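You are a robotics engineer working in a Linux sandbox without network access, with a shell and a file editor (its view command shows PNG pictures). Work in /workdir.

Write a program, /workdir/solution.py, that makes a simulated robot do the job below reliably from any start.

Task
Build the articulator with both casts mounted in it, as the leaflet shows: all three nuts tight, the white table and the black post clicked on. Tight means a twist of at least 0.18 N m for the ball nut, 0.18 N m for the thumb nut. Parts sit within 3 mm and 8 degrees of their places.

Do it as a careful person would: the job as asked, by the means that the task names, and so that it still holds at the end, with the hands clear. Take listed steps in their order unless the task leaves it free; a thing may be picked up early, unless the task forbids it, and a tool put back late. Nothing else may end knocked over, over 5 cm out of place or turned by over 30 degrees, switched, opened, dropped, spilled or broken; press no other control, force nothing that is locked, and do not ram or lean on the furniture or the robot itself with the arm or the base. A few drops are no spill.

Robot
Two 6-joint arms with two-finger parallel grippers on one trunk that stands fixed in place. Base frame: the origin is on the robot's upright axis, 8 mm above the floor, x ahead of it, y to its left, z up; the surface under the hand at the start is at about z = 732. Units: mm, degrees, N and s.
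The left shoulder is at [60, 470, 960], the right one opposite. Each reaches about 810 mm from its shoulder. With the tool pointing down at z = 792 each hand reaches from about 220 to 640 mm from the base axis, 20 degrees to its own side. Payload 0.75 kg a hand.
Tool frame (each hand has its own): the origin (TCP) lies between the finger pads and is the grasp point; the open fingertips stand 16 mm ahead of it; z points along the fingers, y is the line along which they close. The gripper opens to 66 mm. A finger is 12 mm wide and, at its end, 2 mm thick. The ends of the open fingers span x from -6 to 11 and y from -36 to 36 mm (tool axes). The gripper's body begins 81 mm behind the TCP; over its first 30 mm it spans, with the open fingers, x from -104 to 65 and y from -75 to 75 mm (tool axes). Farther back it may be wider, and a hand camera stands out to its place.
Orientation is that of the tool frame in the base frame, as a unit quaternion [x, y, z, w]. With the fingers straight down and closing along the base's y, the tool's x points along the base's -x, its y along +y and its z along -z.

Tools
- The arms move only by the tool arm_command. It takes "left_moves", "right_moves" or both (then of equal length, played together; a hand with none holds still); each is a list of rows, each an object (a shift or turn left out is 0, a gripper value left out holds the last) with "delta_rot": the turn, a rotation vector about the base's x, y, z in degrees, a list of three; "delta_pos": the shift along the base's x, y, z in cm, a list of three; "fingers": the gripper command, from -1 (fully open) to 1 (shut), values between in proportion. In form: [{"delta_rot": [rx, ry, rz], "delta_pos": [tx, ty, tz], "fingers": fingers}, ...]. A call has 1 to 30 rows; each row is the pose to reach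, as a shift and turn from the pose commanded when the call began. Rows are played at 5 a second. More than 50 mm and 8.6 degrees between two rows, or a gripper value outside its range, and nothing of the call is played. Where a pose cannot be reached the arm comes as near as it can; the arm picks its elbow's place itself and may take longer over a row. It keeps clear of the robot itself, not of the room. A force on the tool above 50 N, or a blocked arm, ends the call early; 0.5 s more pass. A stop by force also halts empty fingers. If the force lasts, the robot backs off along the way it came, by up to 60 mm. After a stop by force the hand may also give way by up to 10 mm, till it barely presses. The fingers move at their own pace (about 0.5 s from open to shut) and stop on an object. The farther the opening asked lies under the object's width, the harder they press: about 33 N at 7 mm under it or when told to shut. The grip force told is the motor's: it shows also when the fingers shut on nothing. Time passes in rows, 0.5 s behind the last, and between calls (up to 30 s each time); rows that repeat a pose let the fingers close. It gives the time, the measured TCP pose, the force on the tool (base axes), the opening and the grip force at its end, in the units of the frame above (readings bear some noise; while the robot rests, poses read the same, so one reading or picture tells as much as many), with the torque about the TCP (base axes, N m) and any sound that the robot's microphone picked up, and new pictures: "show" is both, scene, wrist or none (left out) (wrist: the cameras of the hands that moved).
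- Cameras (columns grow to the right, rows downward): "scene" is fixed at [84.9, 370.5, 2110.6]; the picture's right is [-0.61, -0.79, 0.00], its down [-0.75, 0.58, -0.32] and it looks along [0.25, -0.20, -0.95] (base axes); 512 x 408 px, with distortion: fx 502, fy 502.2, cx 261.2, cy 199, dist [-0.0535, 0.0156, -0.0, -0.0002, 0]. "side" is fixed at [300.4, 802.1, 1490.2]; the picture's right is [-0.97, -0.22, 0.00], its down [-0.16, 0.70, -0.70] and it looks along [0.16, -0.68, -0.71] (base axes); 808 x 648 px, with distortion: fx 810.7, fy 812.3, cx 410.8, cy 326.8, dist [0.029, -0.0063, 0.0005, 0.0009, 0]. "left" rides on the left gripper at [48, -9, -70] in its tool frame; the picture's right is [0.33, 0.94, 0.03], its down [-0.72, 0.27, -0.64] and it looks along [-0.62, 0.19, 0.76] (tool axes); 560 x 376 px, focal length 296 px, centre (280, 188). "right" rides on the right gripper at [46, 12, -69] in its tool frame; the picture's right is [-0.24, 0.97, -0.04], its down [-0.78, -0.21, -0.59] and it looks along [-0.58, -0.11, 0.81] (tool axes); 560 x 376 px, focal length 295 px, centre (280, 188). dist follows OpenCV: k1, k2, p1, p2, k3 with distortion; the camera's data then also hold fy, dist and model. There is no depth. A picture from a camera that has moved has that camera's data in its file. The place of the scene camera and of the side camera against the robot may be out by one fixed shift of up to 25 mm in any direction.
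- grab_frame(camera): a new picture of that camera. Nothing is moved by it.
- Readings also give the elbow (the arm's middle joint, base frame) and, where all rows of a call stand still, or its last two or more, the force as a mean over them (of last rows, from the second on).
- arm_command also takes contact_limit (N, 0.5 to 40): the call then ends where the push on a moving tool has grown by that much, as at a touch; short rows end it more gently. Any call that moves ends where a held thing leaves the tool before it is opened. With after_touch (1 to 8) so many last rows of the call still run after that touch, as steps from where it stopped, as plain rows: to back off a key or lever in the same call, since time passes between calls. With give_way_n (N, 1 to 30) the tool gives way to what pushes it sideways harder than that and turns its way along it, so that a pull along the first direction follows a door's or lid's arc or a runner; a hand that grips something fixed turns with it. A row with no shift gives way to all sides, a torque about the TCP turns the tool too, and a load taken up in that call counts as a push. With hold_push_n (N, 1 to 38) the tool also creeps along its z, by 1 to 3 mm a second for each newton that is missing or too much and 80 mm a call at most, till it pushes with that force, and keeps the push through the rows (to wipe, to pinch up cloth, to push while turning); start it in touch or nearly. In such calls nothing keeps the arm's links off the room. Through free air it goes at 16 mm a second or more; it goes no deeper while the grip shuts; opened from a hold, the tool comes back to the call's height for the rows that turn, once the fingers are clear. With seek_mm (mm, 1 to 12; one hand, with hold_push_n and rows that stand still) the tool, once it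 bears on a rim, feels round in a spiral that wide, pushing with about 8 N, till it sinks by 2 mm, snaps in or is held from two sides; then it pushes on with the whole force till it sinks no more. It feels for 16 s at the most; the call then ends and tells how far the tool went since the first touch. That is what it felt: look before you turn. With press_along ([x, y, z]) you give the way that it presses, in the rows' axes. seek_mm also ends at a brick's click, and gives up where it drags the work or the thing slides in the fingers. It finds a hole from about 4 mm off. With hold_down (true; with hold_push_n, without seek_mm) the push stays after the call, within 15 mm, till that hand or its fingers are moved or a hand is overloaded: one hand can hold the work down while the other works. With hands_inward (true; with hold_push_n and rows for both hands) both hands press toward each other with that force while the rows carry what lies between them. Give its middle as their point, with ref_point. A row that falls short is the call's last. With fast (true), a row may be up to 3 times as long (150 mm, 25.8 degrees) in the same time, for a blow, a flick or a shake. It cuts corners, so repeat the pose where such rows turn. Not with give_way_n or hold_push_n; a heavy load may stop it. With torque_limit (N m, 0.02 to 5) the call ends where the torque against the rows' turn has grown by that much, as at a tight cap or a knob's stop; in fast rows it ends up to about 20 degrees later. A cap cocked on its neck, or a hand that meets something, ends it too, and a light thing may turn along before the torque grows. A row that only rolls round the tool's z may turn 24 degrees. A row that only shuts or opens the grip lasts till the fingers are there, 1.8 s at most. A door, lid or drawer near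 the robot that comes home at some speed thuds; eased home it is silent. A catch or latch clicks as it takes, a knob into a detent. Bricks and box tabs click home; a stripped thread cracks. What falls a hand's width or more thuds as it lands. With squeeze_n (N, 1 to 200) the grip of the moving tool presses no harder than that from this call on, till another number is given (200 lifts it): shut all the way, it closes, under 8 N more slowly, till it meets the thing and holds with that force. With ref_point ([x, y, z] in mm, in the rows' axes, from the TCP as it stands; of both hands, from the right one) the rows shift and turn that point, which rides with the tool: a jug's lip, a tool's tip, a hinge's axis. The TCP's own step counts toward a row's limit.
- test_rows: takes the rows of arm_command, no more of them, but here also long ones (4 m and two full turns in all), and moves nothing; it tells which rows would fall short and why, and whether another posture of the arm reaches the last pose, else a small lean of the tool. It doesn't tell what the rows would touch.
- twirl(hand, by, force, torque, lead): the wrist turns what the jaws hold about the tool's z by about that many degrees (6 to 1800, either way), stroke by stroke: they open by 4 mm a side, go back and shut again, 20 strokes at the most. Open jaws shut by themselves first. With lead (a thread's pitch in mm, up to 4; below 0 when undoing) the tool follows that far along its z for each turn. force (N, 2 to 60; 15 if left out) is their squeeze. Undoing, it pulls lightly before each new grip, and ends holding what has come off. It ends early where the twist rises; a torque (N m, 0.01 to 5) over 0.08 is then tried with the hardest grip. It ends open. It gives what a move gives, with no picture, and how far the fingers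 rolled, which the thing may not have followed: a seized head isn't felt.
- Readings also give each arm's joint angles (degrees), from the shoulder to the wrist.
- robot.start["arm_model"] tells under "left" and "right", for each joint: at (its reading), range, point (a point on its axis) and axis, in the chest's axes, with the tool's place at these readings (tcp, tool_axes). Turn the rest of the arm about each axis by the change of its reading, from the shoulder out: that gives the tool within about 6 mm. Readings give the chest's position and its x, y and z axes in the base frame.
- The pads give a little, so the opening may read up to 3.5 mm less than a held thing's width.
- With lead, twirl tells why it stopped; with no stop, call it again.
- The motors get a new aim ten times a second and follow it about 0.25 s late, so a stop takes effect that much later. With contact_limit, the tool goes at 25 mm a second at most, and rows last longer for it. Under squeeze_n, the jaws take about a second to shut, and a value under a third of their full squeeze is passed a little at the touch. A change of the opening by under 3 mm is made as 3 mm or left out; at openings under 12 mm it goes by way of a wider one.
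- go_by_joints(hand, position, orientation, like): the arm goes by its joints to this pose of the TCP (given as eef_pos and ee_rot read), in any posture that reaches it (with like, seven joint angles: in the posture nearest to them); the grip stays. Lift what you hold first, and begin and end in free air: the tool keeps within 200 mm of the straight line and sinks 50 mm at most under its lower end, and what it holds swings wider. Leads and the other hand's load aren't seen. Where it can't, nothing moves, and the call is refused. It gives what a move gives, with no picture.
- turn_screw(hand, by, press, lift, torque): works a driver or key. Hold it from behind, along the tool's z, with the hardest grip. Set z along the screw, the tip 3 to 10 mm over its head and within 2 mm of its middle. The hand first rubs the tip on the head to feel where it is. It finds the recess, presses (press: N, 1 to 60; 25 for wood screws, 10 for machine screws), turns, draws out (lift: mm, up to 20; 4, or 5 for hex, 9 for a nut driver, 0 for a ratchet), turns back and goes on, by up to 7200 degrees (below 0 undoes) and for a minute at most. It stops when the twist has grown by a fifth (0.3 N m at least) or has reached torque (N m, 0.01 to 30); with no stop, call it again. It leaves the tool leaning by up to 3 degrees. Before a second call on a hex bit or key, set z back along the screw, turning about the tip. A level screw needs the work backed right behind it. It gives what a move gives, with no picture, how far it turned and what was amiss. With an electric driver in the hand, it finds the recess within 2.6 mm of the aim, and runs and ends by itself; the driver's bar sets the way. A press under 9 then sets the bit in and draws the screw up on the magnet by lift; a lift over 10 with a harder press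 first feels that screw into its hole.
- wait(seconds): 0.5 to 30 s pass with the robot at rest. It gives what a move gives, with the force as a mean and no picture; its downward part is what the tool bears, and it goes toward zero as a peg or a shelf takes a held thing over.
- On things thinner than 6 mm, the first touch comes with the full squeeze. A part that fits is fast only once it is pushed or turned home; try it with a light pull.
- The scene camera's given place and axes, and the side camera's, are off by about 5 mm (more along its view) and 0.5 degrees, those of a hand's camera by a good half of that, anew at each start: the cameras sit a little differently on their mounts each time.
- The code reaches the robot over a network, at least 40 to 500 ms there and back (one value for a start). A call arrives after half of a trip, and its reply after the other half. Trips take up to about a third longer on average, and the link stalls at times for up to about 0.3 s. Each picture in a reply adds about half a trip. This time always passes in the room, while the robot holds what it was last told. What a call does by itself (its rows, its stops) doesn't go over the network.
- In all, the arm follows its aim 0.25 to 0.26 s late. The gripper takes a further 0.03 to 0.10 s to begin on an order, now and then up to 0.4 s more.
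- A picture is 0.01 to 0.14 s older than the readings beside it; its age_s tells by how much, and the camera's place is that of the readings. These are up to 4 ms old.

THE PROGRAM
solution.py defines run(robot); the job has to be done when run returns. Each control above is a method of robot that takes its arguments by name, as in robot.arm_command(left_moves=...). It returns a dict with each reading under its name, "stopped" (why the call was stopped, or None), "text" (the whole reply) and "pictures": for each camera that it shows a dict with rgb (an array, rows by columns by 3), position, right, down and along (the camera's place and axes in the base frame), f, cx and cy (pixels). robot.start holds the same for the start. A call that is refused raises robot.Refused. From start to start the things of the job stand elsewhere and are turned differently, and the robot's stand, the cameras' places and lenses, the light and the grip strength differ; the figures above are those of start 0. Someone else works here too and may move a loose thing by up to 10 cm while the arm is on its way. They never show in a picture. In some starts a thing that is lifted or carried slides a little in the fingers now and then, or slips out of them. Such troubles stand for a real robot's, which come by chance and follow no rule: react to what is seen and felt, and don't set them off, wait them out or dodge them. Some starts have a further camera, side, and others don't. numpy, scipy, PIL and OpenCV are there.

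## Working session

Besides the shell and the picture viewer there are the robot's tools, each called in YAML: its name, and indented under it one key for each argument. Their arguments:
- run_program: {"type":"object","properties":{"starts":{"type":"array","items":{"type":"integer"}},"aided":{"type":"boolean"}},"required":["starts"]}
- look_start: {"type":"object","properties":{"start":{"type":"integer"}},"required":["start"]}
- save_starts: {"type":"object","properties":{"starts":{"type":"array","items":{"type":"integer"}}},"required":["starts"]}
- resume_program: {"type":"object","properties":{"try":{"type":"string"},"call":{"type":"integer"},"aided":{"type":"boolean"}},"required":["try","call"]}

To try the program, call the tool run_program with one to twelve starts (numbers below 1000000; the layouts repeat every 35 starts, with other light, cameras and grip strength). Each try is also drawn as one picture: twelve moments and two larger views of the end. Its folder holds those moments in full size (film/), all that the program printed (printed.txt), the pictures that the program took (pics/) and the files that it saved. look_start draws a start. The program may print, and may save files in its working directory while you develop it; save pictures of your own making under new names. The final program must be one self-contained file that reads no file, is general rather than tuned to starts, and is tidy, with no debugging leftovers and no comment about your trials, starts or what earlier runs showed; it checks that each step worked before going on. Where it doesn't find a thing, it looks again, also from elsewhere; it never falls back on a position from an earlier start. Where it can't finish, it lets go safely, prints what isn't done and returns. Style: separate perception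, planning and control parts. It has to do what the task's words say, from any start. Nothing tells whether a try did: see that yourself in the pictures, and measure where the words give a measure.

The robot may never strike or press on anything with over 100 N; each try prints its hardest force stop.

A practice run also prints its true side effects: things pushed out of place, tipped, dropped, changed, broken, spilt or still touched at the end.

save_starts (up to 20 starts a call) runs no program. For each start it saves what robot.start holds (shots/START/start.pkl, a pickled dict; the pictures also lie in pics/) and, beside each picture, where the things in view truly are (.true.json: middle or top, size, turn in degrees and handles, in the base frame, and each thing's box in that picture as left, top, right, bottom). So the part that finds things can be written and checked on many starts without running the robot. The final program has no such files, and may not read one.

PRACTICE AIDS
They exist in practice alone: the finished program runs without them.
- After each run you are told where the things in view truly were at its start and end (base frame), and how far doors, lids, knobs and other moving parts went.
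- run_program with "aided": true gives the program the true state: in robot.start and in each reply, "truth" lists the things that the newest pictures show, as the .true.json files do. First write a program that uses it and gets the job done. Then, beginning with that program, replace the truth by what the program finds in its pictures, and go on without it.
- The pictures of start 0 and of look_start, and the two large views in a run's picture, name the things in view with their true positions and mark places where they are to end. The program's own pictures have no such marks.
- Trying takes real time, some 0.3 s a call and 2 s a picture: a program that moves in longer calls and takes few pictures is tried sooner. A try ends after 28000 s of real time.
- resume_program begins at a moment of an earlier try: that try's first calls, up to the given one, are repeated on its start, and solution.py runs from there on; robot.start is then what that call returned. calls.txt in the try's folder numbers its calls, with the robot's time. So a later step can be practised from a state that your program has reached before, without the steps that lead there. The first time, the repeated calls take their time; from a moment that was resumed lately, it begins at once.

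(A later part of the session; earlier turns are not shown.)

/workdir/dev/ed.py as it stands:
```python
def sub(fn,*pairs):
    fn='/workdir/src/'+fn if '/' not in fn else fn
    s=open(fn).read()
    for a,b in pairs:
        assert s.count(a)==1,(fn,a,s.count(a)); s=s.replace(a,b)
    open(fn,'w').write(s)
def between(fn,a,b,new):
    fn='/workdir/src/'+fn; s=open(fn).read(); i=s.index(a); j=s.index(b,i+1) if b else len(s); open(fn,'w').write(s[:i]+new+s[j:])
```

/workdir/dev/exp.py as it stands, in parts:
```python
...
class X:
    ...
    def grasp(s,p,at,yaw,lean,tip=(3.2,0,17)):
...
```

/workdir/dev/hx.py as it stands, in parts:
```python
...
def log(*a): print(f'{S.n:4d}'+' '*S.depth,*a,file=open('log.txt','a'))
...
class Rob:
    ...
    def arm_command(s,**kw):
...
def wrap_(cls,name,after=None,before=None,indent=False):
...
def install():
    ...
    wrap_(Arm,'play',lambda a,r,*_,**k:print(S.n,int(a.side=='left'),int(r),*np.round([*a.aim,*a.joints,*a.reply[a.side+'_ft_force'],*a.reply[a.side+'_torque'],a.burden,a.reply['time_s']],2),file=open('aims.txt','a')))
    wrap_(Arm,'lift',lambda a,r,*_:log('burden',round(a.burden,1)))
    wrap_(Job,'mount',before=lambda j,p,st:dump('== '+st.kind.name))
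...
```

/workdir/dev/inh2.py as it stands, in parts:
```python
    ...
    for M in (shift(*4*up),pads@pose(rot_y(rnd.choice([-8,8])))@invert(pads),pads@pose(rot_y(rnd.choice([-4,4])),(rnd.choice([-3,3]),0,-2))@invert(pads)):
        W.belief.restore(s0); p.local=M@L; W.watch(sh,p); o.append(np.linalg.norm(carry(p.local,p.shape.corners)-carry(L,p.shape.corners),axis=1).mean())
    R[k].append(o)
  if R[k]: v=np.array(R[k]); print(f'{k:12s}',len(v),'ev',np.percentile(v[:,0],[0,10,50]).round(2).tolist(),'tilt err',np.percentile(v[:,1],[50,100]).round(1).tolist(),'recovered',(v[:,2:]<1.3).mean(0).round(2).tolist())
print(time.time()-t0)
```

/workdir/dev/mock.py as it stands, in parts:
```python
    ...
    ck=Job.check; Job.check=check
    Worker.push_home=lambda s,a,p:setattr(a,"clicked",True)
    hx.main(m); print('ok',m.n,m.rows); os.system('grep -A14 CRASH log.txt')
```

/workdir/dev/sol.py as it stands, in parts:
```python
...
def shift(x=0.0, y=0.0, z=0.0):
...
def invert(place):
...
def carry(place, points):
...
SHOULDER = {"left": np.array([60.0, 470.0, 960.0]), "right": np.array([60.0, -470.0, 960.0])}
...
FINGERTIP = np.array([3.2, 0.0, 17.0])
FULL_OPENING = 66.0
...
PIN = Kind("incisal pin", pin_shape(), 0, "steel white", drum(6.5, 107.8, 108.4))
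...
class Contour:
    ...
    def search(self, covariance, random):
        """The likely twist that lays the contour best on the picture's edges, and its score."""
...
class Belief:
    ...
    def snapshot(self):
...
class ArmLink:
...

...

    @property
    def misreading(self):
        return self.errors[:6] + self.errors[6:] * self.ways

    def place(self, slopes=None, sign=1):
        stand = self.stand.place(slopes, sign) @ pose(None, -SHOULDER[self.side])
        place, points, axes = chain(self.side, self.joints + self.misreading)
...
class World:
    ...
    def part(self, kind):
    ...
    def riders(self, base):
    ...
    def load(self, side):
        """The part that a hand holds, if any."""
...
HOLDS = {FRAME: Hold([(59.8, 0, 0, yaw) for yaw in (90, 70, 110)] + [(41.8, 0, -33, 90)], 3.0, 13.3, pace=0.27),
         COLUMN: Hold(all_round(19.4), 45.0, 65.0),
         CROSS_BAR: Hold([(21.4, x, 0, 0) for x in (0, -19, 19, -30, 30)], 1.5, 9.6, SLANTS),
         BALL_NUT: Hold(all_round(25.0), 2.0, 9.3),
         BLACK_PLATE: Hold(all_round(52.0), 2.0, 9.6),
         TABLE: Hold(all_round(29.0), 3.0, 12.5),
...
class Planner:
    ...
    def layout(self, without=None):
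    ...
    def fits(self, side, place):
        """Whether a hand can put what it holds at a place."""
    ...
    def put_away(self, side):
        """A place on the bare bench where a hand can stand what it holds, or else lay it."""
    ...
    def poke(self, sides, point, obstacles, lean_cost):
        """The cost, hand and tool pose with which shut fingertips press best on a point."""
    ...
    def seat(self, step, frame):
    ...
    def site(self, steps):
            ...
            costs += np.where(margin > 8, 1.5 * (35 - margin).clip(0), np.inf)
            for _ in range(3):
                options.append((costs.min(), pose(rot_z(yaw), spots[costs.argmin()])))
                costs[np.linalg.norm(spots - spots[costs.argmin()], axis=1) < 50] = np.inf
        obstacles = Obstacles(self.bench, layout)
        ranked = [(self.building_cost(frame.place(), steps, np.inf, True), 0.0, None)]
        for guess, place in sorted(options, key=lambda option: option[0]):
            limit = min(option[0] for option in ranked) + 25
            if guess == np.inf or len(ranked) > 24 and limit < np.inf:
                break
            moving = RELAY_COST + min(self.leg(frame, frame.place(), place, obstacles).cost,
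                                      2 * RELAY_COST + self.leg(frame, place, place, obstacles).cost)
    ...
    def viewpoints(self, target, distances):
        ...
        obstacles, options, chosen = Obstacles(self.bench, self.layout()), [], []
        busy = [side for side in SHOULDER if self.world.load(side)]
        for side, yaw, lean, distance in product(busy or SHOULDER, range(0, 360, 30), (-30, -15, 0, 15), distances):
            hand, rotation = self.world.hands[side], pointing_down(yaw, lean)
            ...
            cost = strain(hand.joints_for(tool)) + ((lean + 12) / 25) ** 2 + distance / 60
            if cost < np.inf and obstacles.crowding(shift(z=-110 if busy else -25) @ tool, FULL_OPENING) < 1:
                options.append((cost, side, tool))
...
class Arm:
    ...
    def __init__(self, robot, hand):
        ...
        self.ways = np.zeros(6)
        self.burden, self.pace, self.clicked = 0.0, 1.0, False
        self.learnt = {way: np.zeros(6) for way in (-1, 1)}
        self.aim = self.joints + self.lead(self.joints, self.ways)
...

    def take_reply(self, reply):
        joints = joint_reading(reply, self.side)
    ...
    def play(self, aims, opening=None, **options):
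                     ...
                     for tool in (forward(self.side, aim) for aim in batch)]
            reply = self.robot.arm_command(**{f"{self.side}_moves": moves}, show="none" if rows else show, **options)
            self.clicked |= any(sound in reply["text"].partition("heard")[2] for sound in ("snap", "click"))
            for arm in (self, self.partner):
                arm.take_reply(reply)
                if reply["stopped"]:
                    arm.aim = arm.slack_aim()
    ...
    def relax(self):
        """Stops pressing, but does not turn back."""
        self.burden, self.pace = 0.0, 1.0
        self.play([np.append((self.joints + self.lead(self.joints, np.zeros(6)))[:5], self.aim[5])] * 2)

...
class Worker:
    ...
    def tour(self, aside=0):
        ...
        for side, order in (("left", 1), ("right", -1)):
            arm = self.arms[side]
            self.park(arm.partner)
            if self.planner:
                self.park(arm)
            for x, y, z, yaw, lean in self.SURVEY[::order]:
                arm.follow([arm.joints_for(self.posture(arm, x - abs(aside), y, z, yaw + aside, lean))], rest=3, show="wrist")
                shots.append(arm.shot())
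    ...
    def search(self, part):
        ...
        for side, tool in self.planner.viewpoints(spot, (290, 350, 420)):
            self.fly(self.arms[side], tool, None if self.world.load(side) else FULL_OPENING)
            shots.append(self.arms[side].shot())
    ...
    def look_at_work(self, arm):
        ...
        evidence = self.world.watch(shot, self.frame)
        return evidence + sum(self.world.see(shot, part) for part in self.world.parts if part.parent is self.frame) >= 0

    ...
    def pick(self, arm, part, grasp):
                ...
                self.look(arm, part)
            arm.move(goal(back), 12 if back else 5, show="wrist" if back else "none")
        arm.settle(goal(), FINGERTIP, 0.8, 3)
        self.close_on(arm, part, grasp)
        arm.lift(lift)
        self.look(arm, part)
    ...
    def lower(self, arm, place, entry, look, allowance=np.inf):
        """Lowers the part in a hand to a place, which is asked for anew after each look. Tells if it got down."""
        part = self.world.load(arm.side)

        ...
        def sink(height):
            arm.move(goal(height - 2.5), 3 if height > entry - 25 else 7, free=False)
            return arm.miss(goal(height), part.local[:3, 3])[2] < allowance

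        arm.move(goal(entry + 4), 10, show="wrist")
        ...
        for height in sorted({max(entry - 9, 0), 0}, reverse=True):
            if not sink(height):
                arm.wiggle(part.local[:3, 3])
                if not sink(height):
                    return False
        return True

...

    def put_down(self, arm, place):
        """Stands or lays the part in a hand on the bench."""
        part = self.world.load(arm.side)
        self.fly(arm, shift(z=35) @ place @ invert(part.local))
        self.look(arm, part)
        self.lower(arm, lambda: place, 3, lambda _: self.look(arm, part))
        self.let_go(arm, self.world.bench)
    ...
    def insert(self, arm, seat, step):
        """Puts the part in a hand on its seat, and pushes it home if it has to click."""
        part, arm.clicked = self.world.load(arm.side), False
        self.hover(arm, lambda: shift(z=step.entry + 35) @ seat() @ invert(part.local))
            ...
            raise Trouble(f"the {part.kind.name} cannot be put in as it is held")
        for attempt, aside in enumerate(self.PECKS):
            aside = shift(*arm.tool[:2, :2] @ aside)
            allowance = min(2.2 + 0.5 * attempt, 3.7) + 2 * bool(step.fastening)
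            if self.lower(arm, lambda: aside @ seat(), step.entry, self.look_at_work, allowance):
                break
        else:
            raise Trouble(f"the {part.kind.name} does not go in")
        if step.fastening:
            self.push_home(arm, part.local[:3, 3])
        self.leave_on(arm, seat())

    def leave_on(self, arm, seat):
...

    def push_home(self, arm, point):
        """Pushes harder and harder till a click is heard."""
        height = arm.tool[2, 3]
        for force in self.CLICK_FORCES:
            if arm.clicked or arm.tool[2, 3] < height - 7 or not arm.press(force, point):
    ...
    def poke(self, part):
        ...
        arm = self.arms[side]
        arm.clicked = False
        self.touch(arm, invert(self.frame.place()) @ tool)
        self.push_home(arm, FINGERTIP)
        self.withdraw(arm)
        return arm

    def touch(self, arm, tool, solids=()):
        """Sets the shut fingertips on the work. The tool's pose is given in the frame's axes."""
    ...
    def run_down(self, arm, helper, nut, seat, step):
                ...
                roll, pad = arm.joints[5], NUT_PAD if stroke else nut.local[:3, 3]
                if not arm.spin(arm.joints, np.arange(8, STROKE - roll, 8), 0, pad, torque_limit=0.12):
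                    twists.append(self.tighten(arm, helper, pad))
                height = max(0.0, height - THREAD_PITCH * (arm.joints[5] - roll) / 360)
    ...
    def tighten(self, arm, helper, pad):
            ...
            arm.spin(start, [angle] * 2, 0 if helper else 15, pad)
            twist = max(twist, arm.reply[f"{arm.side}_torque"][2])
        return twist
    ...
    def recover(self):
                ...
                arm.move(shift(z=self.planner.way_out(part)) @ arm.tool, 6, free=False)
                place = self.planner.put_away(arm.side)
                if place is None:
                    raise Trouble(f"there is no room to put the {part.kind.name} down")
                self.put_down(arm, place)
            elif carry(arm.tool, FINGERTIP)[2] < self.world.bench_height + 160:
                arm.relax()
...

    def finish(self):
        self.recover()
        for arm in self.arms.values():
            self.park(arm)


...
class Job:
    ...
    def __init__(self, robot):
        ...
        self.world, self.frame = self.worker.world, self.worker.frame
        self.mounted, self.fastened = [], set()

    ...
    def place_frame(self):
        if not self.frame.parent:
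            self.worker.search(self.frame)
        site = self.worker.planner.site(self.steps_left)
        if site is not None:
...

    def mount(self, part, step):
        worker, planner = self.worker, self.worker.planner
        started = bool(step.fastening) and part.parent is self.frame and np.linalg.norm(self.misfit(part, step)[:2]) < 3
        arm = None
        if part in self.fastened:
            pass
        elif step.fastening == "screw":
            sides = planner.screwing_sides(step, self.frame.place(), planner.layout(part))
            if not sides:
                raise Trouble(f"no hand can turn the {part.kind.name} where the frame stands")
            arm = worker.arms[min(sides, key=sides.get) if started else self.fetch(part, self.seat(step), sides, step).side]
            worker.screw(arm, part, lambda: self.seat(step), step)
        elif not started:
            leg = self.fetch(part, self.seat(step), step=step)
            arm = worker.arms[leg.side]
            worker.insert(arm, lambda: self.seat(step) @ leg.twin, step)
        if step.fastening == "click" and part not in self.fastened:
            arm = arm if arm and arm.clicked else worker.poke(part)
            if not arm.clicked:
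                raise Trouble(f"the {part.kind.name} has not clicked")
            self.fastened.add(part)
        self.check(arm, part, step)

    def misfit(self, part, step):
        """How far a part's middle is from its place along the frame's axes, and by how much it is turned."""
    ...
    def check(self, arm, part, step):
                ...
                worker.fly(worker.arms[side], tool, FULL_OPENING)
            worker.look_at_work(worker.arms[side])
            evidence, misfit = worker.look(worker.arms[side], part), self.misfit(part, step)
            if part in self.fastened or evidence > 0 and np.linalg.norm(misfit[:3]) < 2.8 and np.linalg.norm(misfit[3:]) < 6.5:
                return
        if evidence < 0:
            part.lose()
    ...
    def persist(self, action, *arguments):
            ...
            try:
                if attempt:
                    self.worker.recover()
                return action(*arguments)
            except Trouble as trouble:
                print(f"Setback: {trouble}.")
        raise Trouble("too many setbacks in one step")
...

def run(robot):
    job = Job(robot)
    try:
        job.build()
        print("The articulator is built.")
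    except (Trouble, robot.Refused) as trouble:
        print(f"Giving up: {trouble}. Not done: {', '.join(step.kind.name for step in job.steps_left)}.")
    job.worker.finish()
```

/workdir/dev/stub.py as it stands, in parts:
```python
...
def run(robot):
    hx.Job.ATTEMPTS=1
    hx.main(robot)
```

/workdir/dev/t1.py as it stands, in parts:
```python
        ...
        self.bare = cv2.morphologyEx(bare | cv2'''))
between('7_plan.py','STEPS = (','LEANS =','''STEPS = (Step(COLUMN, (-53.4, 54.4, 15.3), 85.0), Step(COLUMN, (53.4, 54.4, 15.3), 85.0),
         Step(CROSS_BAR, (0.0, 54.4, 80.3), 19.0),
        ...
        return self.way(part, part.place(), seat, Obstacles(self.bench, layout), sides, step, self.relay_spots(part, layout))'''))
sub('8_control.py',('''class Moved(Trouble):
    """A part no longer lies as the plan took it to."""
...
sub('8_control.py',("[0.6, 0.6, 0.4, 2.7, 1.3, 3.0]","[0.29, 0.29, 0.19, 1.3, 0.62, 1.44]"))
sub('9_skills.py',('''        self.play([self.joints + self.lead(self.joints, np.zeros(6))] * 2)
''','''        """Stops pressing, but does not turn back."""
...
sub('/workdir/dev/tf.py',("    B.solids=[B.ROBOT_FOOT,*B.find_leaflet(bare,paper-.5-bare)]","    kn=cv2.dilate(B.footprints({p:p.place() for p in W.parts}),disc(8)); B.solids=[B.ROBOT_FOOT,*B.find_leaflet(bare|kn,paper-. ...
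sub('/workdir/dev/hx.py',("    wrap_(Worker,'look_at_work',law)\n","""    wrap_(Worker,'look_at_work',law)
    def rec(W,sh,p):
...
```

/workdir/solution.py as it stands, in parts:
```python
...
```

```bash
cd /workdir/dev && export OPENBLAS_NUM_THREADS=1; python - <<'E'
from ed import *
sub('/workdir/dev/inh2.py',("o.append(np.linalg.norm(carry(p.local,p.shape.corners)-carry(L,p.shape.corners),axis=1).mean())","x=(p.local-L)[:3,3]; o+=[np.linalg.norm(x-up*(x@up)),abs(x@up)]"),
("(v[:,2:]<1.3).mean(0).round(2).tolist()","(v[:,2::2]<1.3).mean(0).round(2).tolist(),'xy90',np.percentile(v[:,2::2],90,axis=0),'z50',np.median(v[:,3::2],0)"))
E
python inh2.py | cut -d' ' -f1-3,14- | sed 's/.*\(^[a-z]* [a-z]*\).*recovered/\1/'
```

```text
frame  [1.0, 1.0, 1.0] xy90 [0.3 0.  0.2] z50 [0.1 0.  0.1]
column  [0.13, 0.4, 0.6] xy90 [1.9 2.  3.6] z50 [2.6 0.5 0.9]
cross bar [0.69, 0.77, 0.46] xy90 [2.  1.9 2.5] z50 [1.4 0.2 1. ]
ball nut [0.85, 1.0, 0.9] xy90 [1.4 0.5 1.1] z50 [1.2 0.2 0.7]
black plate  [1.0, 1.0, 1.0] xy90 [0.6 0.1 0.4] z50 [0.6 0.1 0.3]
white table  [0.75, 0.95, 0.65] xy90 [1.6 1.1 1.8] z50 [1.6 0.3 1.2]
yellow cast  [1.0, 1.0, 1.0] xy90 [0.6 1.  0.6] z50 [0.4 0.2 0.1]
wax bite [1.0, 1.0, 1.0] xy90 [0.4 0.3 0.3] z50 [0.3 0.1 0.2]
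blue cast [1.0, 0.86, 0.95] xy90 [0.7 3.  0.8] z50 [0.4 0.2 0.2]
red plate [1.0, 1.0, 1.0] xy90 [0.5 0.2 0.4] z50 [0.3 0.1 0.2]
upper arm [0.94, 1.0, 0.94] xy90 [0.6 0.4 0.7] z50 [0.2 0.  0.1]
thumb nut [0.93, 1.0, 0.93] xy90 [0.9 0.6 0.9] z50 [1.  0.2 0.2]
black post [0.85, 0.92, 0.85] xy90 [1.7 0.8 1.3] z50 [2.7 0.5 1.8]
incisal pin  [0.17, 0.5, 0.5] xy90 [2.6 3.6 3.7] z50 [1.7 0.7 1.2]
55.93131470680237
```

```bash
cd /workdir/dev && export OPENBLAS_NUM_THREADS=1; python - <<'E'
from ed import *
F='9_skills.py'
sub(F,
('''            arm = self.arms[side]
            self.park(arm.partner)
            if self.planner:
''','''            arm = self.arms[side]
            if self.world.load(side):
                continue
            self.park(arm.partner)
            if self.planner:
'''),
("self.fly(self.arms[side], tool, None if self.world.load(side) else FULL_OPENING)","self.fly(self.arms[side], tool, FULL_OPENING)"),
("for part in self.world.parts if part.parent is self.frame) >= 0","for part in self.world.riders(self.frame)) >= 0"),
('''            arm.move(goal(back), 12 if back else 5, show="wrist" if back else "none")
''','''            if back:
                arm.move(goal(back), 12, show="wrist")
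        arm.settle(goal(18), FINGERTIP, (grasp.opening - grasp.width) / 6, 3)
        arm.move(goal(), 5)
'''),
("arm.lift(lift)","arm.lift(lift, HOLDS[part.kind].pace)"),
('''            return arm.miss(goal(height), part.local[:3, 3])[2] < allowance
''','''            if height:
                self.look(arm, part)
            miss = arm.miss(goal(height), part.local[:3, 3])
            return miss[2] < allowance and np.linalg.norm(miss[:2]) < allowance + 3
'''),
('''            if not sink(height):
                arm.wiggle(part.local[:3, 3])
                if not sink(height):
                    return False
''','''            down = sink(height)
            if not down and part.kind is not PIN:
                arm.wiggle(part.local[:3, 3])
                down = sink(height)
            if not down:
                arm.move(shift(z=goal(entry + 4)[2, 3] - arm.tool[2, 3]) @ arm.tool, 6, free=False)
                return False
'''),
('''        self.fly(arm, shift(z=35) @ place @ invert(part.local))
        self.look(arm, part)
        self.lower(''','''        for _ in range(3):
            if place is None or not self.planner.fits(arm.side, place):
                place = self.planner.put_away(arm.side)
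            if place is None:
                raise Trouble(f"there is no room to put the {part.kind.name} down")
            self.fly(arm, shift(z=35) @ place @ invert(part.local))
            self.look(arm, part)
            if self.planner.fits(arm.side, place):
                break
        self.lower('''),
('''    def put_down(self, arm, place):
        """Stands or lays the part in a hand on the bench."""''','''    def put_down(self, arm, place=None):
        """Stands or lays the part in a hand on the bench, at the given place if it can go there as it is held."""'''),
('''                place = self.planner.put_away(arm.side)
                if place is None:
                    raise Trouble(f"there is no room to put the {part.kind.name} down")
                self.put_down(arm, place)
''','''                self.put_down(arm)
'''),
('''        for attempt, aside in enumerate(self.PECKS):
            aside = shift(*arm.tool[:2, :2] @ aside)
            allowance = min(2.2 + 0.5 * attempt, 3.7) + 2 * bool(step.fastening)
            if self.lower(arm, lambda: aside @ seat(), step.entry, self.look_at_work, allowance):
                break
        else:
            raise Trouble(f"the {part.kind.name} does not go in")
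        if step.fastening:
            self.push_home(arm, part.local[:3, 3])
        self.leave_on(arm, seat())
''','''        try:
            self.peck(arm, seat, step)
            if step.fastening:
                self.push_home(arm, part.local[:3, 3], self.CLICK_FORCES[:-1])
        except Trouble:
            if not arm.clicked:
                raise
        part.clicked_on = arm.clicked and step.fastening == "click"
        self.leave_on(arm, seat())

    def peck(self, arm, seat, step):
        """Lowers the part in a hand till it goes in, a little aside each further time."""
        for attempt, aside in enumerate(self.PECKS):
            aside = shift(*arm.tool[:2, :2] @ aside)
            allowance = min(2.2 + 0.5 * attempt, 3.7) + 2 * bool(step.fastening)
            if self.lower(arm, lambda: aside @ seat(), step.entry, self.look_at_work, allowance):
                return
        raise Trouble(f"the {step.kind.name} does not go in")
'''),
("return miss[2] < allowance and","return arm.clicked or miss[2] < allowance and"),
("def push_home(self, arm, point):","def push_home(self, arm, point, forces):"),
("for force in self.CLICK_FORCES:","for force in forces:"),
('''        self.touch(arm, invert(self.frame.place()) @ tool)
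        self.push_home(arm, FINGERTIP)
''','''        try:
            self.touch(arm, invert(self.frame.place()) @ tool)
            self.push_home(arm, FINGERTIP, self.CLICK_FORCES)
        finally:
            part.clicked_on = arm.clicked
'''),
('''                if not arm.spin(arm.joints, np.arange(8, STROKE - roll, 8), 0, pad, torque_limit=0.12):
''','''                push = 0 if helper or height > 2 else 8
                free = arm.spin(arm.joints, np.arange(8, STROKE - roll, 8), push, pad, torque_limit=0.05)
                if not free or arm.twist > 0.18:
'''),
('arm.reply[f"{arm.side}_torque"][2]','arm.twist'),
('''    def finish(self):
        self.recover()
        for arm in self.arms.values():
            self.park(arm)
''','''    def clear_hands(self):
        self.recover()
        for arm in self.arms.values():
            self.park(arm)
'''),
("self.mounted, self.fastened = [], set()","self.mounted = []"),
('''        if not self.frame.parent:
            self.worker.search(self.frame)
        site =''','''        if not self.frame.known:
            self.worker.search(self.frame)
        site ='''),
('''            worker.look_at_work(worker.arms[side])
            evidence, misfit = worker.look(worker.arms[side], part), self.misfit(part, step)
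            if part in self.fastened or evidence > 0 and np.linalg.norm(misfit[:3]) < 2.8 and np.linalg.norm(misfit[3:]) < 6.5:
                return
''','''            if not worker.look_at_work(worker.arms[side]):
                worker.search(self.frame)
                before = self.world.belief.snapshot()
            evidence, misfit = worker.look(worker.arms[side], part), self.misfit(part, step)
            if part.clicked_on or evidence > 0 and np.linalg.norm(misfit[:3]) < 2.8 and np.linalg.norm(misfit[3:]) < 6.5:
                return
'''),
('''            try:
                if attempt:
                    self.worker.recover()
''','''            try:
                if self.worker.planner:
                    self.worker.planner.whim = 8.0 * max(0, attempt - 1)
                if attempt:
                    self.worker.recover()
'''),
("            except Trouble as trouble:\n                print(f\"Setback","            except Trouble as trouble:\n                print(f\"Setback"))
between(F,'    def mount(','    def misfit','''    def mount(self, part, step):
        """Does one step of the leaflet, or what is left of it after a setback."""
        worker, planner = self.worker, self.worker.planner
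        if not self.frame.known:
            worker.search(self.frame)
        started = bool(step.fastening) and part.parent is self.frame and np.linalg.norm(self.misfit(part, step)[:2]) < 3
        if step.fastening == "screw":
            sides = planner.screwing_sides(step, self.frame.place(), planner.layout(part))
            if not sides:
                raise Trouble(f"no hand can turn the {part.kind.name} where the frame stands")
            arm = worker.arms[min(sides, key=sides.get) if started else self.fetch(part, self.seat(step), sides, step).side]
            worker.screw(arm, part, lambda: self.seat(step), step)
            self.check(arm, part, step)
        elif not started:
            leg = self.fetch(part, self.seat(step), step=step)
            worker.insert(worker.arms[leg.side], lambda: self.seat(step) @ leg.twin, step)
            self.check(worker.arms[leg.side], part, step)
        if step.fastening == "click" and not part.clicked_on:
            self.check(worker.poke(part), part, step)
            if not part.clicked_on:
                raise Trouble(f"the {part.kind.name} has not clicked")

''')
sub(F,('''            if part.clicked_on or evidence > 0 and np.linalg.norm(misfit[:3]) < 2.8 and np.linalg.norm(misfit[3:]) < 6.5:
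''','''            distance = np.linalg.norm(misfit[:2] if step.fastening == "click" else misfit[:3])
            if part.clicked_on or evidence > 0 and distance < 2.8 and np.linalg.norm(misfit[3:]) < 6.5:
'''))
between(F,'def run(robot)',None,'''def run(robot):
    job = Job(robot)
    try:
        job.build()
        print("The articulator is built.")
    except Trouble as trouble:
        print(f"Giving up: {trouble}. Not done: {', '.join(step.kind.name for step in job.steps_left)}.")
    try:
        job.persist(job.worker.clear_hands)
    except Trouble:
        print("Not done: the hands are not clear.")
''')
sub('8_control.py',('''    def take_reply(''','''    @property
    def twist(self):
        """The torque against tightening, in N m."""
        return self.reply[f"{self.side}_torque"][2]

    def take_reply('''),
('''            reply = self.robot.arm_command(**{f"{self.side}_moves": moves}, show="none" if rows else show, **options)
''','''            try:
                reply = self.robot.arm_command(**{f"{self.side}_moves": moves}, show="none" if rows else show, **options)
            except self.robot.Refused as refusal:
                raise Trouble(f"a move was refused: {refusal}") from refusal
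'''),
("self.burden, self.pace = 0.0, 1.0\n        self.play","self.burden, self.pace, self.clicked = 0.0, 1.0, False\n        self.play"))
sub(F,("part, arm.clicked = self.world.load(arm.side), False","part = self.world.load(arm.side)"),("        arm.clicked = False\n",""))
sub('7_plan.py',('''        busy = [side for side in SHOULDER if self.world.load(side)]
        for side, yaw, lean, distance in product(busy or SHOULDER,''','''        free = [side for side in SHOULDER if not self.world.load(side)]
        for side, yaw, lean, distance in product(free,'''),("shift(z=-110 if busy else -25)","shift(z=-25)"))
sub('/workdir/dev/hx.py',("    wrap_(Arm,'lift',","    wrap_(Arm,'learn',before=lambda a,lag,w:log('ASTRAY',a.side,lag,a.learnt_lead(w),a.joints.round()) if np.abs(lag+a.learnt_lead(w)).max()>a.ASTRAY else 0)\n    wrap_(Arm,'lift',"))
sub('/workdir/dev/mock.py',('lambda s,a,p:setattr','lambda s,a,p,f:setattr'))
E
../build.sh; grep -n "def pick" -A26 sol.py; grep -h "heard" ../runs/02[56]*/log.txt | grep -o "heard.*" | cut -c1-40 | sort | uniq -c; (python tp.py $(seq 0 2 34) > /tmp/a.txt &); python tp.py $(seq 1 2 33) > /tmp/b.txt; sleep 20; sort -n /tmp/a.txt /tmp/b.txt | awk '{o=$1" "$2; for(i=4;i<=NF;i++) if($i~/^fra|^pin|FAIL|\([2-9][0-9]\)|\(1[5-9]\)/) o=o" "$i; print o}'
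```

```text
1946:    def pick(self, arm, part, grasp):
1947-        """Takes a part and lifts it clear."""
1948-        def goal(back=0.0):
1949-            return part.place() @ grasp.tool @ shift(z=-back)
1950-
1951-        planned, lift = goal(), HOLDS[part.kind].lift
1952-        if part.parent is self.frame:
1953-            lift = 20 + next(step.entry for step in STEPS if step.kind is part.kind)
1954-        self.fly(arm, goal(55), grasp.opening)
1955-        for back in (18, 0):
1956-            if self.look(arm, part) < 0:
1957-                self.search(part)
1958-                if np.abs(to_twist(invert(planned) @ goal()) / spread(8, 12)).max() > 1:
1959-                    raise Trouble(f"the {part.kind.name} has been moved")
1960-                self.fly(arm, goal(55), grasp.opening)
1961-                self.look(arm, part)
1962-            if back:
1963-                arm.move(goal(back), 12, show="wrist")
1964-        arm.settle(goal(18), FINGERTIP, (grasp.opening - grasp.width) / 6, 3)
1965-        arm.move(goal(), 5)
1966-        arm.settle(goal(), FINGERTIP, 0.8, 3)
1967-        self.close_on(arm, part, grasp)
1968-        arm.lift(lift, HOLDS[part.kind].pace)
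1969-        self.look(arm, part)
1970-
1971-    def close_on(self, arm, part, grasp):
1972-        arm.grip(0, squeeze_n=HOLDS[part.kind].squeeze)
     12 heard: snap
      1 heard: snap | stops so far: 1, the harde
      1 heard: thud
      2 heard: thud | stops so far: 1, the harde
0 11s fra:l0 pin:l-15
1 17s bar:l23t17(18) pin:l-15
2 11s fra:r0 pin:l0
3 14s fra:r-15 pin:l-15
4 11s pin:l0
5 18s fra:r0 pin:l22
6 12s fra:l0 pin:l-8
7 19s fra:r38 pos:l50t12(20)>r0 pin:r15
8 7s fra:r0 pin:r-8
9 6s fra:r0 pin:r0
10 14s fra:l-15 pin:l0
11 39s fra:l8 pos:r50t-9(44)>r0 pin:l-8
12 10s fra:r0 pin:l15
13 9s fra:l-30 pin:l0
14 9s fra:r-15 pin:l0
15 37s fra:l-15 blu:r46t-10(15)>r-8 pin:l-8
16 17s fra:r0 pin:r22
17 86s fra:r0 pin:l15
18 35s fra:r0 pin:r-15
19 9s fra:r0 bar:l-30t-9(15) pin:l15
20 58s fra:l0 pin:l15
21 42s fra:r-8 bar:l41t19(36)>r0 pin:l15
22 13s fra:r22 pin:l0
23 12s fra:r15 pin:l-8
24 22s fra:r0 pin:l-8
25 8s fra:r0 pin:r-8
26 9s fra:r-15 pos:l46t-13(15)>l0 pin:l30(7)
27 11s fra:r0 yel:r31t-16(15) pin:r8
28 12s fra:l8 pin:l-8
29 13s fra:r0 pin:l0
30 8s fra:l0 pin:l-8
31 23s fra:l0 nut:r15(19)>r0 pin:l-8
32 29s fra:l0 nut:r49(28)>r0 pos:l46t-13(16)>l0 pin:l-8
33 14s fra:r0 pin:l-8
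34 6s fra:l8 pin:l-8
```

```bash
cd /workdir/dev && export OPENBLAS_NUM_THREADS=1; python mock.py 2 | tail -5; grep -c ASTRAY /tmp/mock/log.txt; sed -i 's/ATTEMPTS=1/ATTEMPTS=4/' stub.py; cp stub.py ../solution.py; rm -f ../STOP
```

```text
The articulator is built.
ok 288 0
13
```

```bash
cd /workdir/dev && grep -B1 ASTRAY /tmp/mock/log.txt | cut -c1-150 | head -24
```

```text
  40  hover
  41   ASTRAY right [ 0.1 -2.   0.  -0.   0.4 -0. ] [-0.   0.  -0.2 -0.   0.  -0. ] [ 60.  20.  92.  23.  65. -83.]
--
  55  hover
  56   ASTRAY left [-0.1 -2.  -0.8  0.   0.4 -0.2] [ 0. -0.  0. -0.  0. -0.] [-68.  21.  89.  -0.  73. -53.]
--
  83  hover
  85   ASTRAY left [-0.1 -2.2  0.   0.1  0.3 -0.2] [ 0.  -0.  -0.4 -0.   0.1  0. ] [ -73.   43.   61.    0.   78. -165.]
--
  97  let_go
 104  ASTRAY right [-0.2 -1.3  0.  -0.1  0.  -0.2] [ 0.  -0.3 -0.2 -0.   0.1  0.1] [ -2. -20. 121.   0.  80.  -2.]
--
 105 pick left ball nut lean 0 tilt 0 q [-27.  20. 131.  -0.  29.  -0.]
 107  ASTRAY left [ 0.2 -1.8  0.   0.1  0.  -0.2] [ 0. -0. -0.  0. -0.  0.] [-27.  12. 130.  -0.  40.   0.]
--
 123  let_go
 130  ASTRAY right [-0.1 -1.5  0.  -0.1  0.4 -0.2] [-0.   0.  -0.2 -0.   0.   0.1] [ -2. -20. 121.   0.  80.  -2.]
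--
 172 pick right yellow cast lean 0 tilt 10 q [ 51.  30. 106.  11.  36.  43.]
 174  ASTRAY right [ 0.1 -2.   0.  -0.2  0.   0.3] [-0.   0.  -0.4 -0.1  0.2  0.1] [ 50.  24. 107.  10.  43.  44.]
--
 184 pick right wax bite lean 0 tilt 0 q [ 38.  21. 124.   0.  36. -33.]
 185  ASTRAY right [-0.1 -1.8  0.  -0.1  0.  -0.2] [-0.   0.  -0.2 -0.   0.1 -0. ] [ 38.  14. 122.   0.  46. -33.]
--
```

run_program:
  starts: [72,74,75,77,79,80,81,83,84,86,88,90]
  aided: true

```text
start 72: the simulator could not run this start; take another

start 74: the program ran to its end; ended at 1972 s after 761 calls; force stops 0; side effects: none; picture: runs/034_start74/film.png
truly, at the start (base frame, mm): articulator frame middle [390.0, 129.0, 790.0], turned -78.0 degrees; column middle [644.0, 395.0, 773.0], turned 177.0 degrees; column middle [270.0, 156.0, 773.0], turned -25.0 degrees; cross bar middle [540.0, 314.0, 763.0], turned 97.0 degrees; black mounting plate middle [432.0, -10.0, 748.0], turned -178.0 degrees; yellow mounted cast middle [517.0, -3.0, 759.0], turned -118.0 degrees; wax bite middle [459.0, -111.0, 762.0], turned -82.0 degrees; blue mounted cast middle [357.0, -218.0, 761.0], turned 116.0 degrees; red mounting plate middle [531.0, -229.0, 754.0], turned -84.0 degrees; upper arm middle [427.0, 338.0, 768.0], turned -101.0 degrees; incisal pin middle [290.0, 233.0, 804.0], turned -95.0 degrees; ball nut middle [400.0, 445.0, 753.0], turned 142.0 degrees; ball nut middle [494.0, 169.0, 753.0], turned 9.0 degrees; pin table middle [291.0, 486.0, 747.0], turned -164.0 degrees; thumb nut middle [287.0, 5.0, 748.0], turned 106.0 degrees; prop post middle [363.0, -25.0, 747.0], turned -124.0 degrees
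truly, at the end (base frame, mm): articulator frame middle [335.0, 53.0, 790.0], turned 0.0 degrees; column middle [388.0, 108.0, 788.0], turned -113.0 degrees; column middle [282.0, 108.0, 788.0], turned 18.0 degrees; cross bar middle [335.0, 108.0, 825.0], turned 0.0 degrees; black mounting plate middle [334.0, 54.0, 763.0], turned -1.0 degrees; yellow mounted cast middle [335.0, 55.0, 783.0], turned -1.0 degrees; wax bite middle [335.0, 55.0, 802.0], turned -1.0 degrees; blue mounted cast middle [334.0, 54.0, 824.0], turned -2.0 degrees; red mounting plate middle [335.0, 54.0, 853.0], turned 178.0 degrees; upper arm middle [335.0, 54.0, 859.0], turned 0.0 degrees; incisal pin middle [335.0, 0.0, 823.0], turned 31.0 degrees; ball nut middle [387.0, 108.0, 843.0], turned -5.0 degrees; ball nut middle [282.0, 108.0, 843.0], turned 126.0 degrees; pin table middle [334.0, 1.0, 763.0], turned -165.0 degrees; thumb nut middle [335.0, 54.0, 866.0], turned 100.0 degrees; prop post middle [335.0, 107.0, 876.0], turned 173.0 degrees
The articulator is built.

start 75: the program ran to its end; ended at 2556 s after 822 calls; force stops 0; side effects: none; picture: runs/034_start75/film.png
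truly, at the start (base frame, mm): articulator frame middle [387.0, -84.0, 791.0], turned -113.0 degrees; column middle [271.0, -19.0, 774.0], turned -32.0 degrees; column middle [230.0, -20.0, 774.0], turned 80.0 degrees; cross bar middle [596.0, 152.0, 762.0], turned 75.0 degrees; black mounting plate middle [224.0, -135.0, 748.0], turned 3.0 degrees; yellow mounted cast middle [230.0, -213.0, 759.0], turned 122.0 degrees; wax bite middle [350.0, -238.0, 760.0], turned -63.0 degrees; blue mounted cast middle [265.0, -442.0, 762.0], turned 23.0 degrees; red mounting plate middle [349.0, -466.0, 755.0], turned -82.0 degrees; upper arm middle [481.0, 153.0, 768.0], turned 142.0 degrees; incisal pin middle [354.0, 117.0, 806.0], turned -105.0 degrees; ball nut middle [317.0, 139.0, 764.0], turned -172.0 degrees; ball nut middle [259.0, 53.0, 754.0], turned -25.0 degrees; pin table middle [498.0, 24.0, 747.0], turned -75.0 degrees; thumb nut middle [516.0, -73.0, 748.0], turned -135.0 degrees; prop post middle [385.0, 353.0, 747.0], turned 171.0 degrees
truly, at the end (base frame, mm): articulator frame middle [388.0, -89.0, 791.0], turned -112.0 degrees; column middle [461.0, -60.0, 790.0], turned -78.0 degrees; column middle [421.0, -160.0, 790.0], turned -133.0 degrees; cross bar middle [440.0, -110.0, 828.0], turned 68.0 degrees; black mounting plate middle [389.0, -89.0, 764.0], turned 68.0 degrees; yellow mounted cast middle [390.0, -89.0, 785.0], turned -112.0 degrees; wax bite middle [390.0, -89.0, 804.0], turned -113.0 degrees; blue mounted cast middle [390.0, -89.0, 827.0], turned -113.0 degrees; red mounting plate middle [390.0, -89.0, 857.0], turned -114.0 degrees; upper arm middle [390.0, -89.0, 863.0], turned -112.0 degrees; incisal pin middle [338.0, -69.0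, 826.0], turned -169.0 degrees; ball nut middle [420.0, -160.0, 846.0], turned 50.0 degrees; ball nut middle [461.0, -60.0, 846.0], turned 37.0 degrees; pin table middle [339.0, -69.0, 763.0], turned -129.0 degrees; thumb nut middle [390.0, -89.0, 870.0], turned 149.0 degrees; prop post middle [441.0, -109.0, 881.0], turned -65.0 degrees
Setback: not found: column.
Setback: the frame does not show clearly.
Setback: the incisal pin has been moved.
The articulator is built.

start 77: the program ran to its end; ended at 1833 s after 655 calls; force stops 3, the hardest at 50 N; side effects: none; picture: runs/034_start77/film.png
truly, at the start (base frame, mm): articulator frame middle [450.0, -65.0, 787.0], turned -86.0 degrees; column middle [391.0, 284.0, 770.0], turned -171.0 degrees; column middle [321.0, -56.0, 770.0], turned 6.0 degrees; cross bar middle [574.0, 167.0, 757.0], turned 76.0 degrees; black mounting plate middle [543.0, -252.0, 744.0], turned 167.0 degrees; yellow mounted cast middle [414.0, -354.0, 755.0], turned 93.0 degrees; wax bite middle [422.0, -192.0, 757.0], turned -72.0 degrees; blue mounted cast middle [578.0, -351.0, 758.0], turned 56.0 degrees; red mounting plate middle [335.0, -268.0, 750.0], turned 90.0 degrees; upper arm middle [448.0, 138.0, 763.0], turned 86.0 degrees; incisal pin middle [363.0, 87.0, 802.0], turned 132.0 degrees; ball nut middle [309.0, 331.0, 749.0], turned 103.0 degrees; ball nut middle [257.0, 317.0, 749.0], turned 115.0 degrees; pin table middle [310.0, -4.0, 743.0], turned 65.0 degrees; thumb nut middle [594.0, 274.0, 743.0], turned 99.0 degrees; prop post middle [455.0, 281.0, 743.0], turned 160.0 degrees
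truly, at the end (base frame, mm): articulator frame middle [334.0, -104.0, 787.0], turned 14.0 degrees; column middle [374.0, -34.0, 786.0], turned 26.0 degrees; column middle [268.0, -61.0, 786.0], turned 154.0 degrees; cross bar middle [321.0, -48.0, 824.0], turned -166.0 degrees; black mounting plate middle [334.0, -101.0, 760.0], turned -166.0 degrees; yellow mounted cast middle [334.0, -102.0, 781.0], turned 13.0 degrees; wax bite middle [334.0, -102.0, 801.0], turned 12.0 degrees; blue mounted cast middle [333.0, -102.0, 823.0], turned 11.0 degrees; red mounting plate middle [334.0, -102.0, 854.0], turned -169.0 degrees; upper arm middle [334.0, -101.0, 860.0], turned 14.0 degrees; incisal pin middle [348.0, -156.0, 822.0], turned 132.0 degrees; ball nut middle [374.0, -34.0, 843.0], turned 10.0 degrees; ball nut middle [267.0, -61.0, 843.0], turned 44.0 degrees; pin table middle [347.0, -156.0, 759.0], turned -86.0 degrees; thumb nut middle [334.0, -102.0, 867.0], turned -141.0 degrees; prop post middle [320.0, -48.0, 878.0], turned 176.0 degrees
Setback: the right arm was stopped: stopped in row 9 (right hand): the force on the tool passed its limit at 50 N (the readings are from after the stop); the commanded pose is now the measured one.
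Setback: the right arm was stopped: stopped in row 7 (right hand): the force on the tool passed its limit at 50 N (the readings are from after the stop); the commanded pose is now the measured one.
Setback: the right arm was stopped: stopped in row 12 (right hand): the force on the tool passed its limit at 50 N (the readings are from after the stop); the commanded pose is now the measured one.
Setback: the column has been moved.
The articulator is built.

start 79: the program ran to its end; ended at 1688 s after 597 calls; force stops 0; side effects: none; picture: runs/034_start79/film.png
truly, at the start (base frame, mm): articulator frame middle [385.0, -198.0, 790.0], turned 172.0 degrees; column middle [365.0, -49.0, 773.0], turned 133.0 degrees; column middle [431.0, -67.0, 773.0], turned 81.0 degrees; cross bar middle [563.0, 51.0, 761.0], turned 65.0 degrees; black mounting plate middle [257.0, -178.0, 748.0], turned 69.0 degrees; yellow mounted cast middle [323.0, -356.0, 758.0], turned -63.0 degrees; wax bite middle [430.0, -370.0, 759.0], turned -25.0 degrees; blue mounted cast middle [268.0, -490.0, 761.0], turned -177.0 degrees; red mounting plate middle [205.0, -379.0, 754.0], turned 91.0 degrees; upper arm middle [480.0, 83.0, 767.0], turned 142.0 degrees; incisal pin middle [344.0, 24.0, 805.0], turned -92.0 degrees; ball nut middle [320.0, 241.0, 753.0], turned 26.0 degrees; ball nut middle [510.0, -66.0, 753.0], turned 123.0 degrees; pin table middle [506.0, 239.0, 747.0], turned -80.0 degrees; thumb nut middle [268.0, -105.0, 747.0], turned 16.0 degrees; prop post middle [507.0, -167.0, 746.0], turned -118.0 degrees
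truly, at the end (base frame, mm): articulator frame middle [381.0, -159.0, 790.0], turned -125.0 degrees; column middle [396.0, -235.0, 788.0], turned 18.0 degrees; column middle [458.0, -147.0, 788.0], turned 93.0 degrees; cross bar middle [427.0, -191.0, 826.0], turned 55.0 degrees; black mounting plate middle [383.0, -160.0, 763.0], turned 54.0 degrees; yellow mounted cast middle [383.0, -160.0, 784.0], turned -126.0 degrees; wax bite middle [383.0, -159.0, 803.0], turned -127.0 degrees; blue mounted cast middle [384.0, -159.0, 825.0], turned -127.0 degrees; red mounting plate middle [384.0, -159.0, 855.0], turned -128.0 degrees; upper arm middle [384.0, -160.0, 861.0], turned -126.0 degrees; incisal pin middle [340.0, -127.0, 824.0], turned -6.0 degrees; ball nut middle [396.0, -235.0, 844.0], turned -31.0 degrees; ball nut middle [459.0, -148.0, 844.0], turned 63.0 degrees; pin table middle [338.0, -128.0, 762.0], turned -175.0 degrees; thumb nut middle [384.0, -159.0, 868.0], turned -35.0 degrees; prop post middle [428.0, -191.0, 879.0], turned -60.0 degrees
The articulator is built.

start 80: the program ran to its end; ended at 1581 s after 602 calls; force stops 0; side effects: none; picture: runs/034_start80/film.png
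truly, at the start (base frame, mm): articulator frame middle [408.0, -32.0, 792.0], turned -84.0 degrees; column middle [590.0, 79.0, 776.0], turned 2.0 degrees; column middle [334.0, 215.0, 785.0], turned 42.0 degrees; cross bar middle [596.0, 176.0, 766.0], turned 83.0 degrees; black mounting plate middle [430.0, -219.0, 752.0], turned 160.0 degrees; yellow mounted cast middle [290.0, -124.0, 762.0], turned 83.0 degrees; wax bite middle [510.0, -243.0, 764.0], turned -87.0 degrees; blue mounted cast middle [379.0, -353.0, 765.0], turned 117.0 degrees; red mounting plate middle [563.0, -54.0, 758.0], turned 52.0 degrees; upper arm middle [481.0, 193.0, 771.0], turned -105.0 degrees; incisal pin middle [377.0, 166.0, 807.0], turned -82.0 degrees; ball nut middle [639.0, 173.0, 757.0], turned -156.0 degrees; ball nut middle [367.0, -173.0, 757.0], turned 60.0 degrees; pin table middle [523.0, 82.0, 751.0], turned -166.0 degrees; thumb nut middle [539.0, -3.0, 751.0], turned 83.0 degrees; prop post middle [586.0, 340.0, 751.0], turned -99.0 degrees
truly, at the end (base frame, mm): articulator frame middle [348.0, 29.0, 792.0], turned 75.0 degrees; column middle [309.0, 92.0, 791.0], turned 23.0 degrees; column middle [283.0, -7.0, 791.0], turned -5.0 degrees; cross bar middle [296.0, 42.0, 827.0], turned 75.0 degrees; black mounting plate middle [346.0, 30.0, 767.0], turned -105.0 degrees; yellow mounted cast middle [346.0, 30.0, 786.0], turned 74.0 degrees; wax bite middle [346.0, 29.0, 805.0], turned 73.0 degrees; blue mounted cast middle [346.0, 29.0, 826.0], turned 73.0 degrees; red mounting plate middle [346.0, 29.0, 855.0], turned 73.0 degrees; upper arm middle [345.0, 29.0, 860.0], turned 75.0 degrees; incisal pin middle [397.0, 16.0, 825.0], turned 90.0 degrees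; ball nut middle [309.0, 92.0, 845.0], turned -38.0 degrees; ball nut middle [282.0, -7.0, 845.0], turned -76.0 degrees; pin table middle [397.0, 16.0, 766.0], turned -89.0 degrees; thumb nut middle [346.0, 29.0, 867.0], turned 112.0 degrees; prop post middle [295.0, 42.0, 878.0], turned 92.0 degrees
Setback: the right arm was stopped: stopped in row 6 (right hand): the arm was blocked; the commanded pose is now the measured one.
Setback: the right arm was stopped: stopped in row 5 (right hand): the arm was blocked; the commanded pose is now the measured one.
The articulator is built.

start 81: the simulator could not run this start; take another

start 83: the program ran to its end; ended at 228 s after 79 calls; force stops 1, the hardest at 50 N; side effects: none; picture: runs/034_start83/film.png
truly, at the start (base frame, mm): articulator frame middle [490.0, 10.0, 795.0], turned 146.0 degrees; column middle [502.0, 377.0, 778.0], turned 15.0 degrees; column middle [301.0, 115.0, 778.0], turned -168.0 degrees; cross bar middle [634.0, 193.0, 769.0], turned 100.0 degrees; black mounting plate middle [392.0, -212.0, 754.0], turned 65.0 degrees; yellow mounted cast middle [240.0, -218.0, 765.0], turned 149.0 degrees; wax bite middle [302.0, -115.0, 767.0], turned -81.0 degrees; blue mounted cast middle [559.0, -269.0, 767.0], turned 166.0 degrees; red mounting plate middle [333.0, -354.0, 760.0], turned 117.0 degrees; upper arm middle [506.0, 246.0, 774.0], turned -138.0 degrees; incisal pin middle [408.0, 215.0, 809.0], turned -97.0 degrees; ball nut middle [364.0, 40.0, 760.0], turned -34.0 degrees; ball nut middle [368.0, 417.0, 760.0], turned -169.0 degrees; pin table middle [647.0, 318.0, 753.0], turned -65.0 degrees; thumb nut middle [351.0, -25.0, 754.0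], turned 3.0 degrees; prop post middle [296.0, 180.0, 753.0], turned -5.0 degrees
truly, at the end (base frame, mm): articulator frame middle [483.0, 54.0, 795.0], turned 150.0 degrees; column middle [502.0, 377.0, 778.0], turned 15.0 degrees; column middle [301.0, 115.0, 778.0], turned -168.0 degrees; cross bar middle [634.0, 193.0, 769.0], turned 100.0 degrees; black mounting plate middle [392.0, -212.0, 754.0], turned 65.0 degrees; yellow mounted cast middle [240.0, -218.0, 765.0], turned 149.0 degrees; wax bite middle [302.0, -115.0, 767.0], turned -81.0 degrees; blue mounted cast middle [559.0, -269.0, 767.0], turned 166.0 degrees; red mounting plate middle [333.0, -354.0, 760.0], turned 117.0 degrees; upper arm middle [506.0, 246.0, 774.0], turned -138.0 degrees; incisal pin middle [408.0, 215.0, 809.0], turned -97.0 degrees; ball nut middle [364.0, 40.0, 760.0], turned -34.0 degrees; ball nut middle [368.0, 417.0, 760.0], turned -169.0 degrees; pin table middle [647.0, 318.0, 753.0], turned -65.0 degrees; thumb nut middle [351.0, -25.0, 754.0], turned 3.0 degrees; prop post middle [296.0, 180.0, 753.0], turned -5.0 degrees
Setback: the left arm was stopped: stopped in row 6 (left hand): the arm was blocked; the commanded pose is now the measured one.
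Setback: the left arm was stopped: stopped in row 6 (left hand): the arm was blocked; the commanded pose is now the measured one.
Setback: the left arm was stopped: stopped in row 4 (left hand): the arm was blocked; the commanded pose is now the measured one.
Setback: the left arm was stopped: stopped in row 4 (left hand): the arm was blocked; the commanded pose is now the measured one.
Giving up: too many setbacks in one step. Not done: column, column, cross bar, ball nut, ball nut, black plate, white table, yellow cast, wax bite, blue cast, red plate, upper arm, thumb nut, black post, incisal pin.
Setback: the left arm was stopped: stopped in row 4 (left hand): the force on the tool passed its limit at 50 N (the readings are from after the stop); the commanded pose is now the measured one.

start 84: the simulator could not run this start; take another

start 86: the simulator could not run this start; take another

start 88: the program ran to its end; ended at 1719 s after 698 calls; force stops 0; side effects: none; picture: runs/034_start88/film.png
truly, at the start (base frame, mm): articulator frame middle [475.0, -108.0, 793.0], turned -96.0 degrees; column middle [369.0, 328.0, 776.0], turned 13.0 degrees; column middle [302.0, -38.0, 776.0], turned -102.0 degrees; cross bar middle [586.0, 138.0, 765.0], turned 115.0 degrees; black mounting plate middle [302.0, -327.0, 751.0], turned 179.0 degrees; yellow mounted cast middle [284.0, -131.0, 762.0], turned -23.0 degrees; wax bite middle [426.0, -280.0, 764.0], turned 58.0 degrees; blue mounted cast middle [264.0, -414.0, 764.0], turned 94.0 degrees; red mounting plate middle [468.0, -383.0, 757.0], turned -166.0 degrees; upper arm middle [459.0, 147.0, 771.0], turned -175.0 degrees; incisal pin middle [347.0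, 70.0, 807.0], turned -91.0 degrees; ball nut middle [267.0, 13.0, 756.0], turned -143.0 degrees; ball nut middle [311.0, 314.0, 756.0], turned 120.0 degrees; pin table middle [458.0, 246.0, 750.0], turned -99.0 degrees; thumb nut middle [589.0, 233.0, 751.0], turned -73.0 degrees; prop post middle [324.0, 28.0, 750.0], turned -137.0 degrees
truly, at the end (base frame, mm): articulator frame middle [411.0, -45.0, 793.0], turned 166.0 degrees; column middle [345.0, -86.0, 791.0], turned 147.0 degrees; column middle [448.0, -112.0, 791.0], turned -44.0 degrees; cross bar middle [397.0, -98.0, 828.0], turned 166.0 degrees; black mounting plate middle [410.0, -47.0, 766.0], turned 165.0 degrees; yellow mounted cast middle [410.0, -47.0, 786.0], turned 165.0 degrees; wax bite middle [410.0, -47.0, 806.0], turned 164.0 degrees; blue mounted cast middle [410.0, -47.0, 827.0], turned 164.0 degrees; red mounting plate middle [410.0, -47.0, 857.0], turned -15.0 degrees; upper arm middle [410.0, -46.0, 862.0], turned 166.0 degrees; incisal pin middle [423.0, 6.0, 826.0], turned 105.0 degrees; ball nut middle [448.0, -112.0, 846.0], turned 38.0 degrees; ball nut middle [346.0, -86.0, 846.0], turned 179.0 degrees; pin table middle [423.0, 5.0, 766.0], turned -127.0 degrees; thumb nut middle [410.0, -47.0, 869.0], turned 134.0 degrees; prop post middle [397.0, -98.0, 880.0], turned 168.0 degrees
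The articulator is built.

start 90: the simulator could not run this start; take another
```

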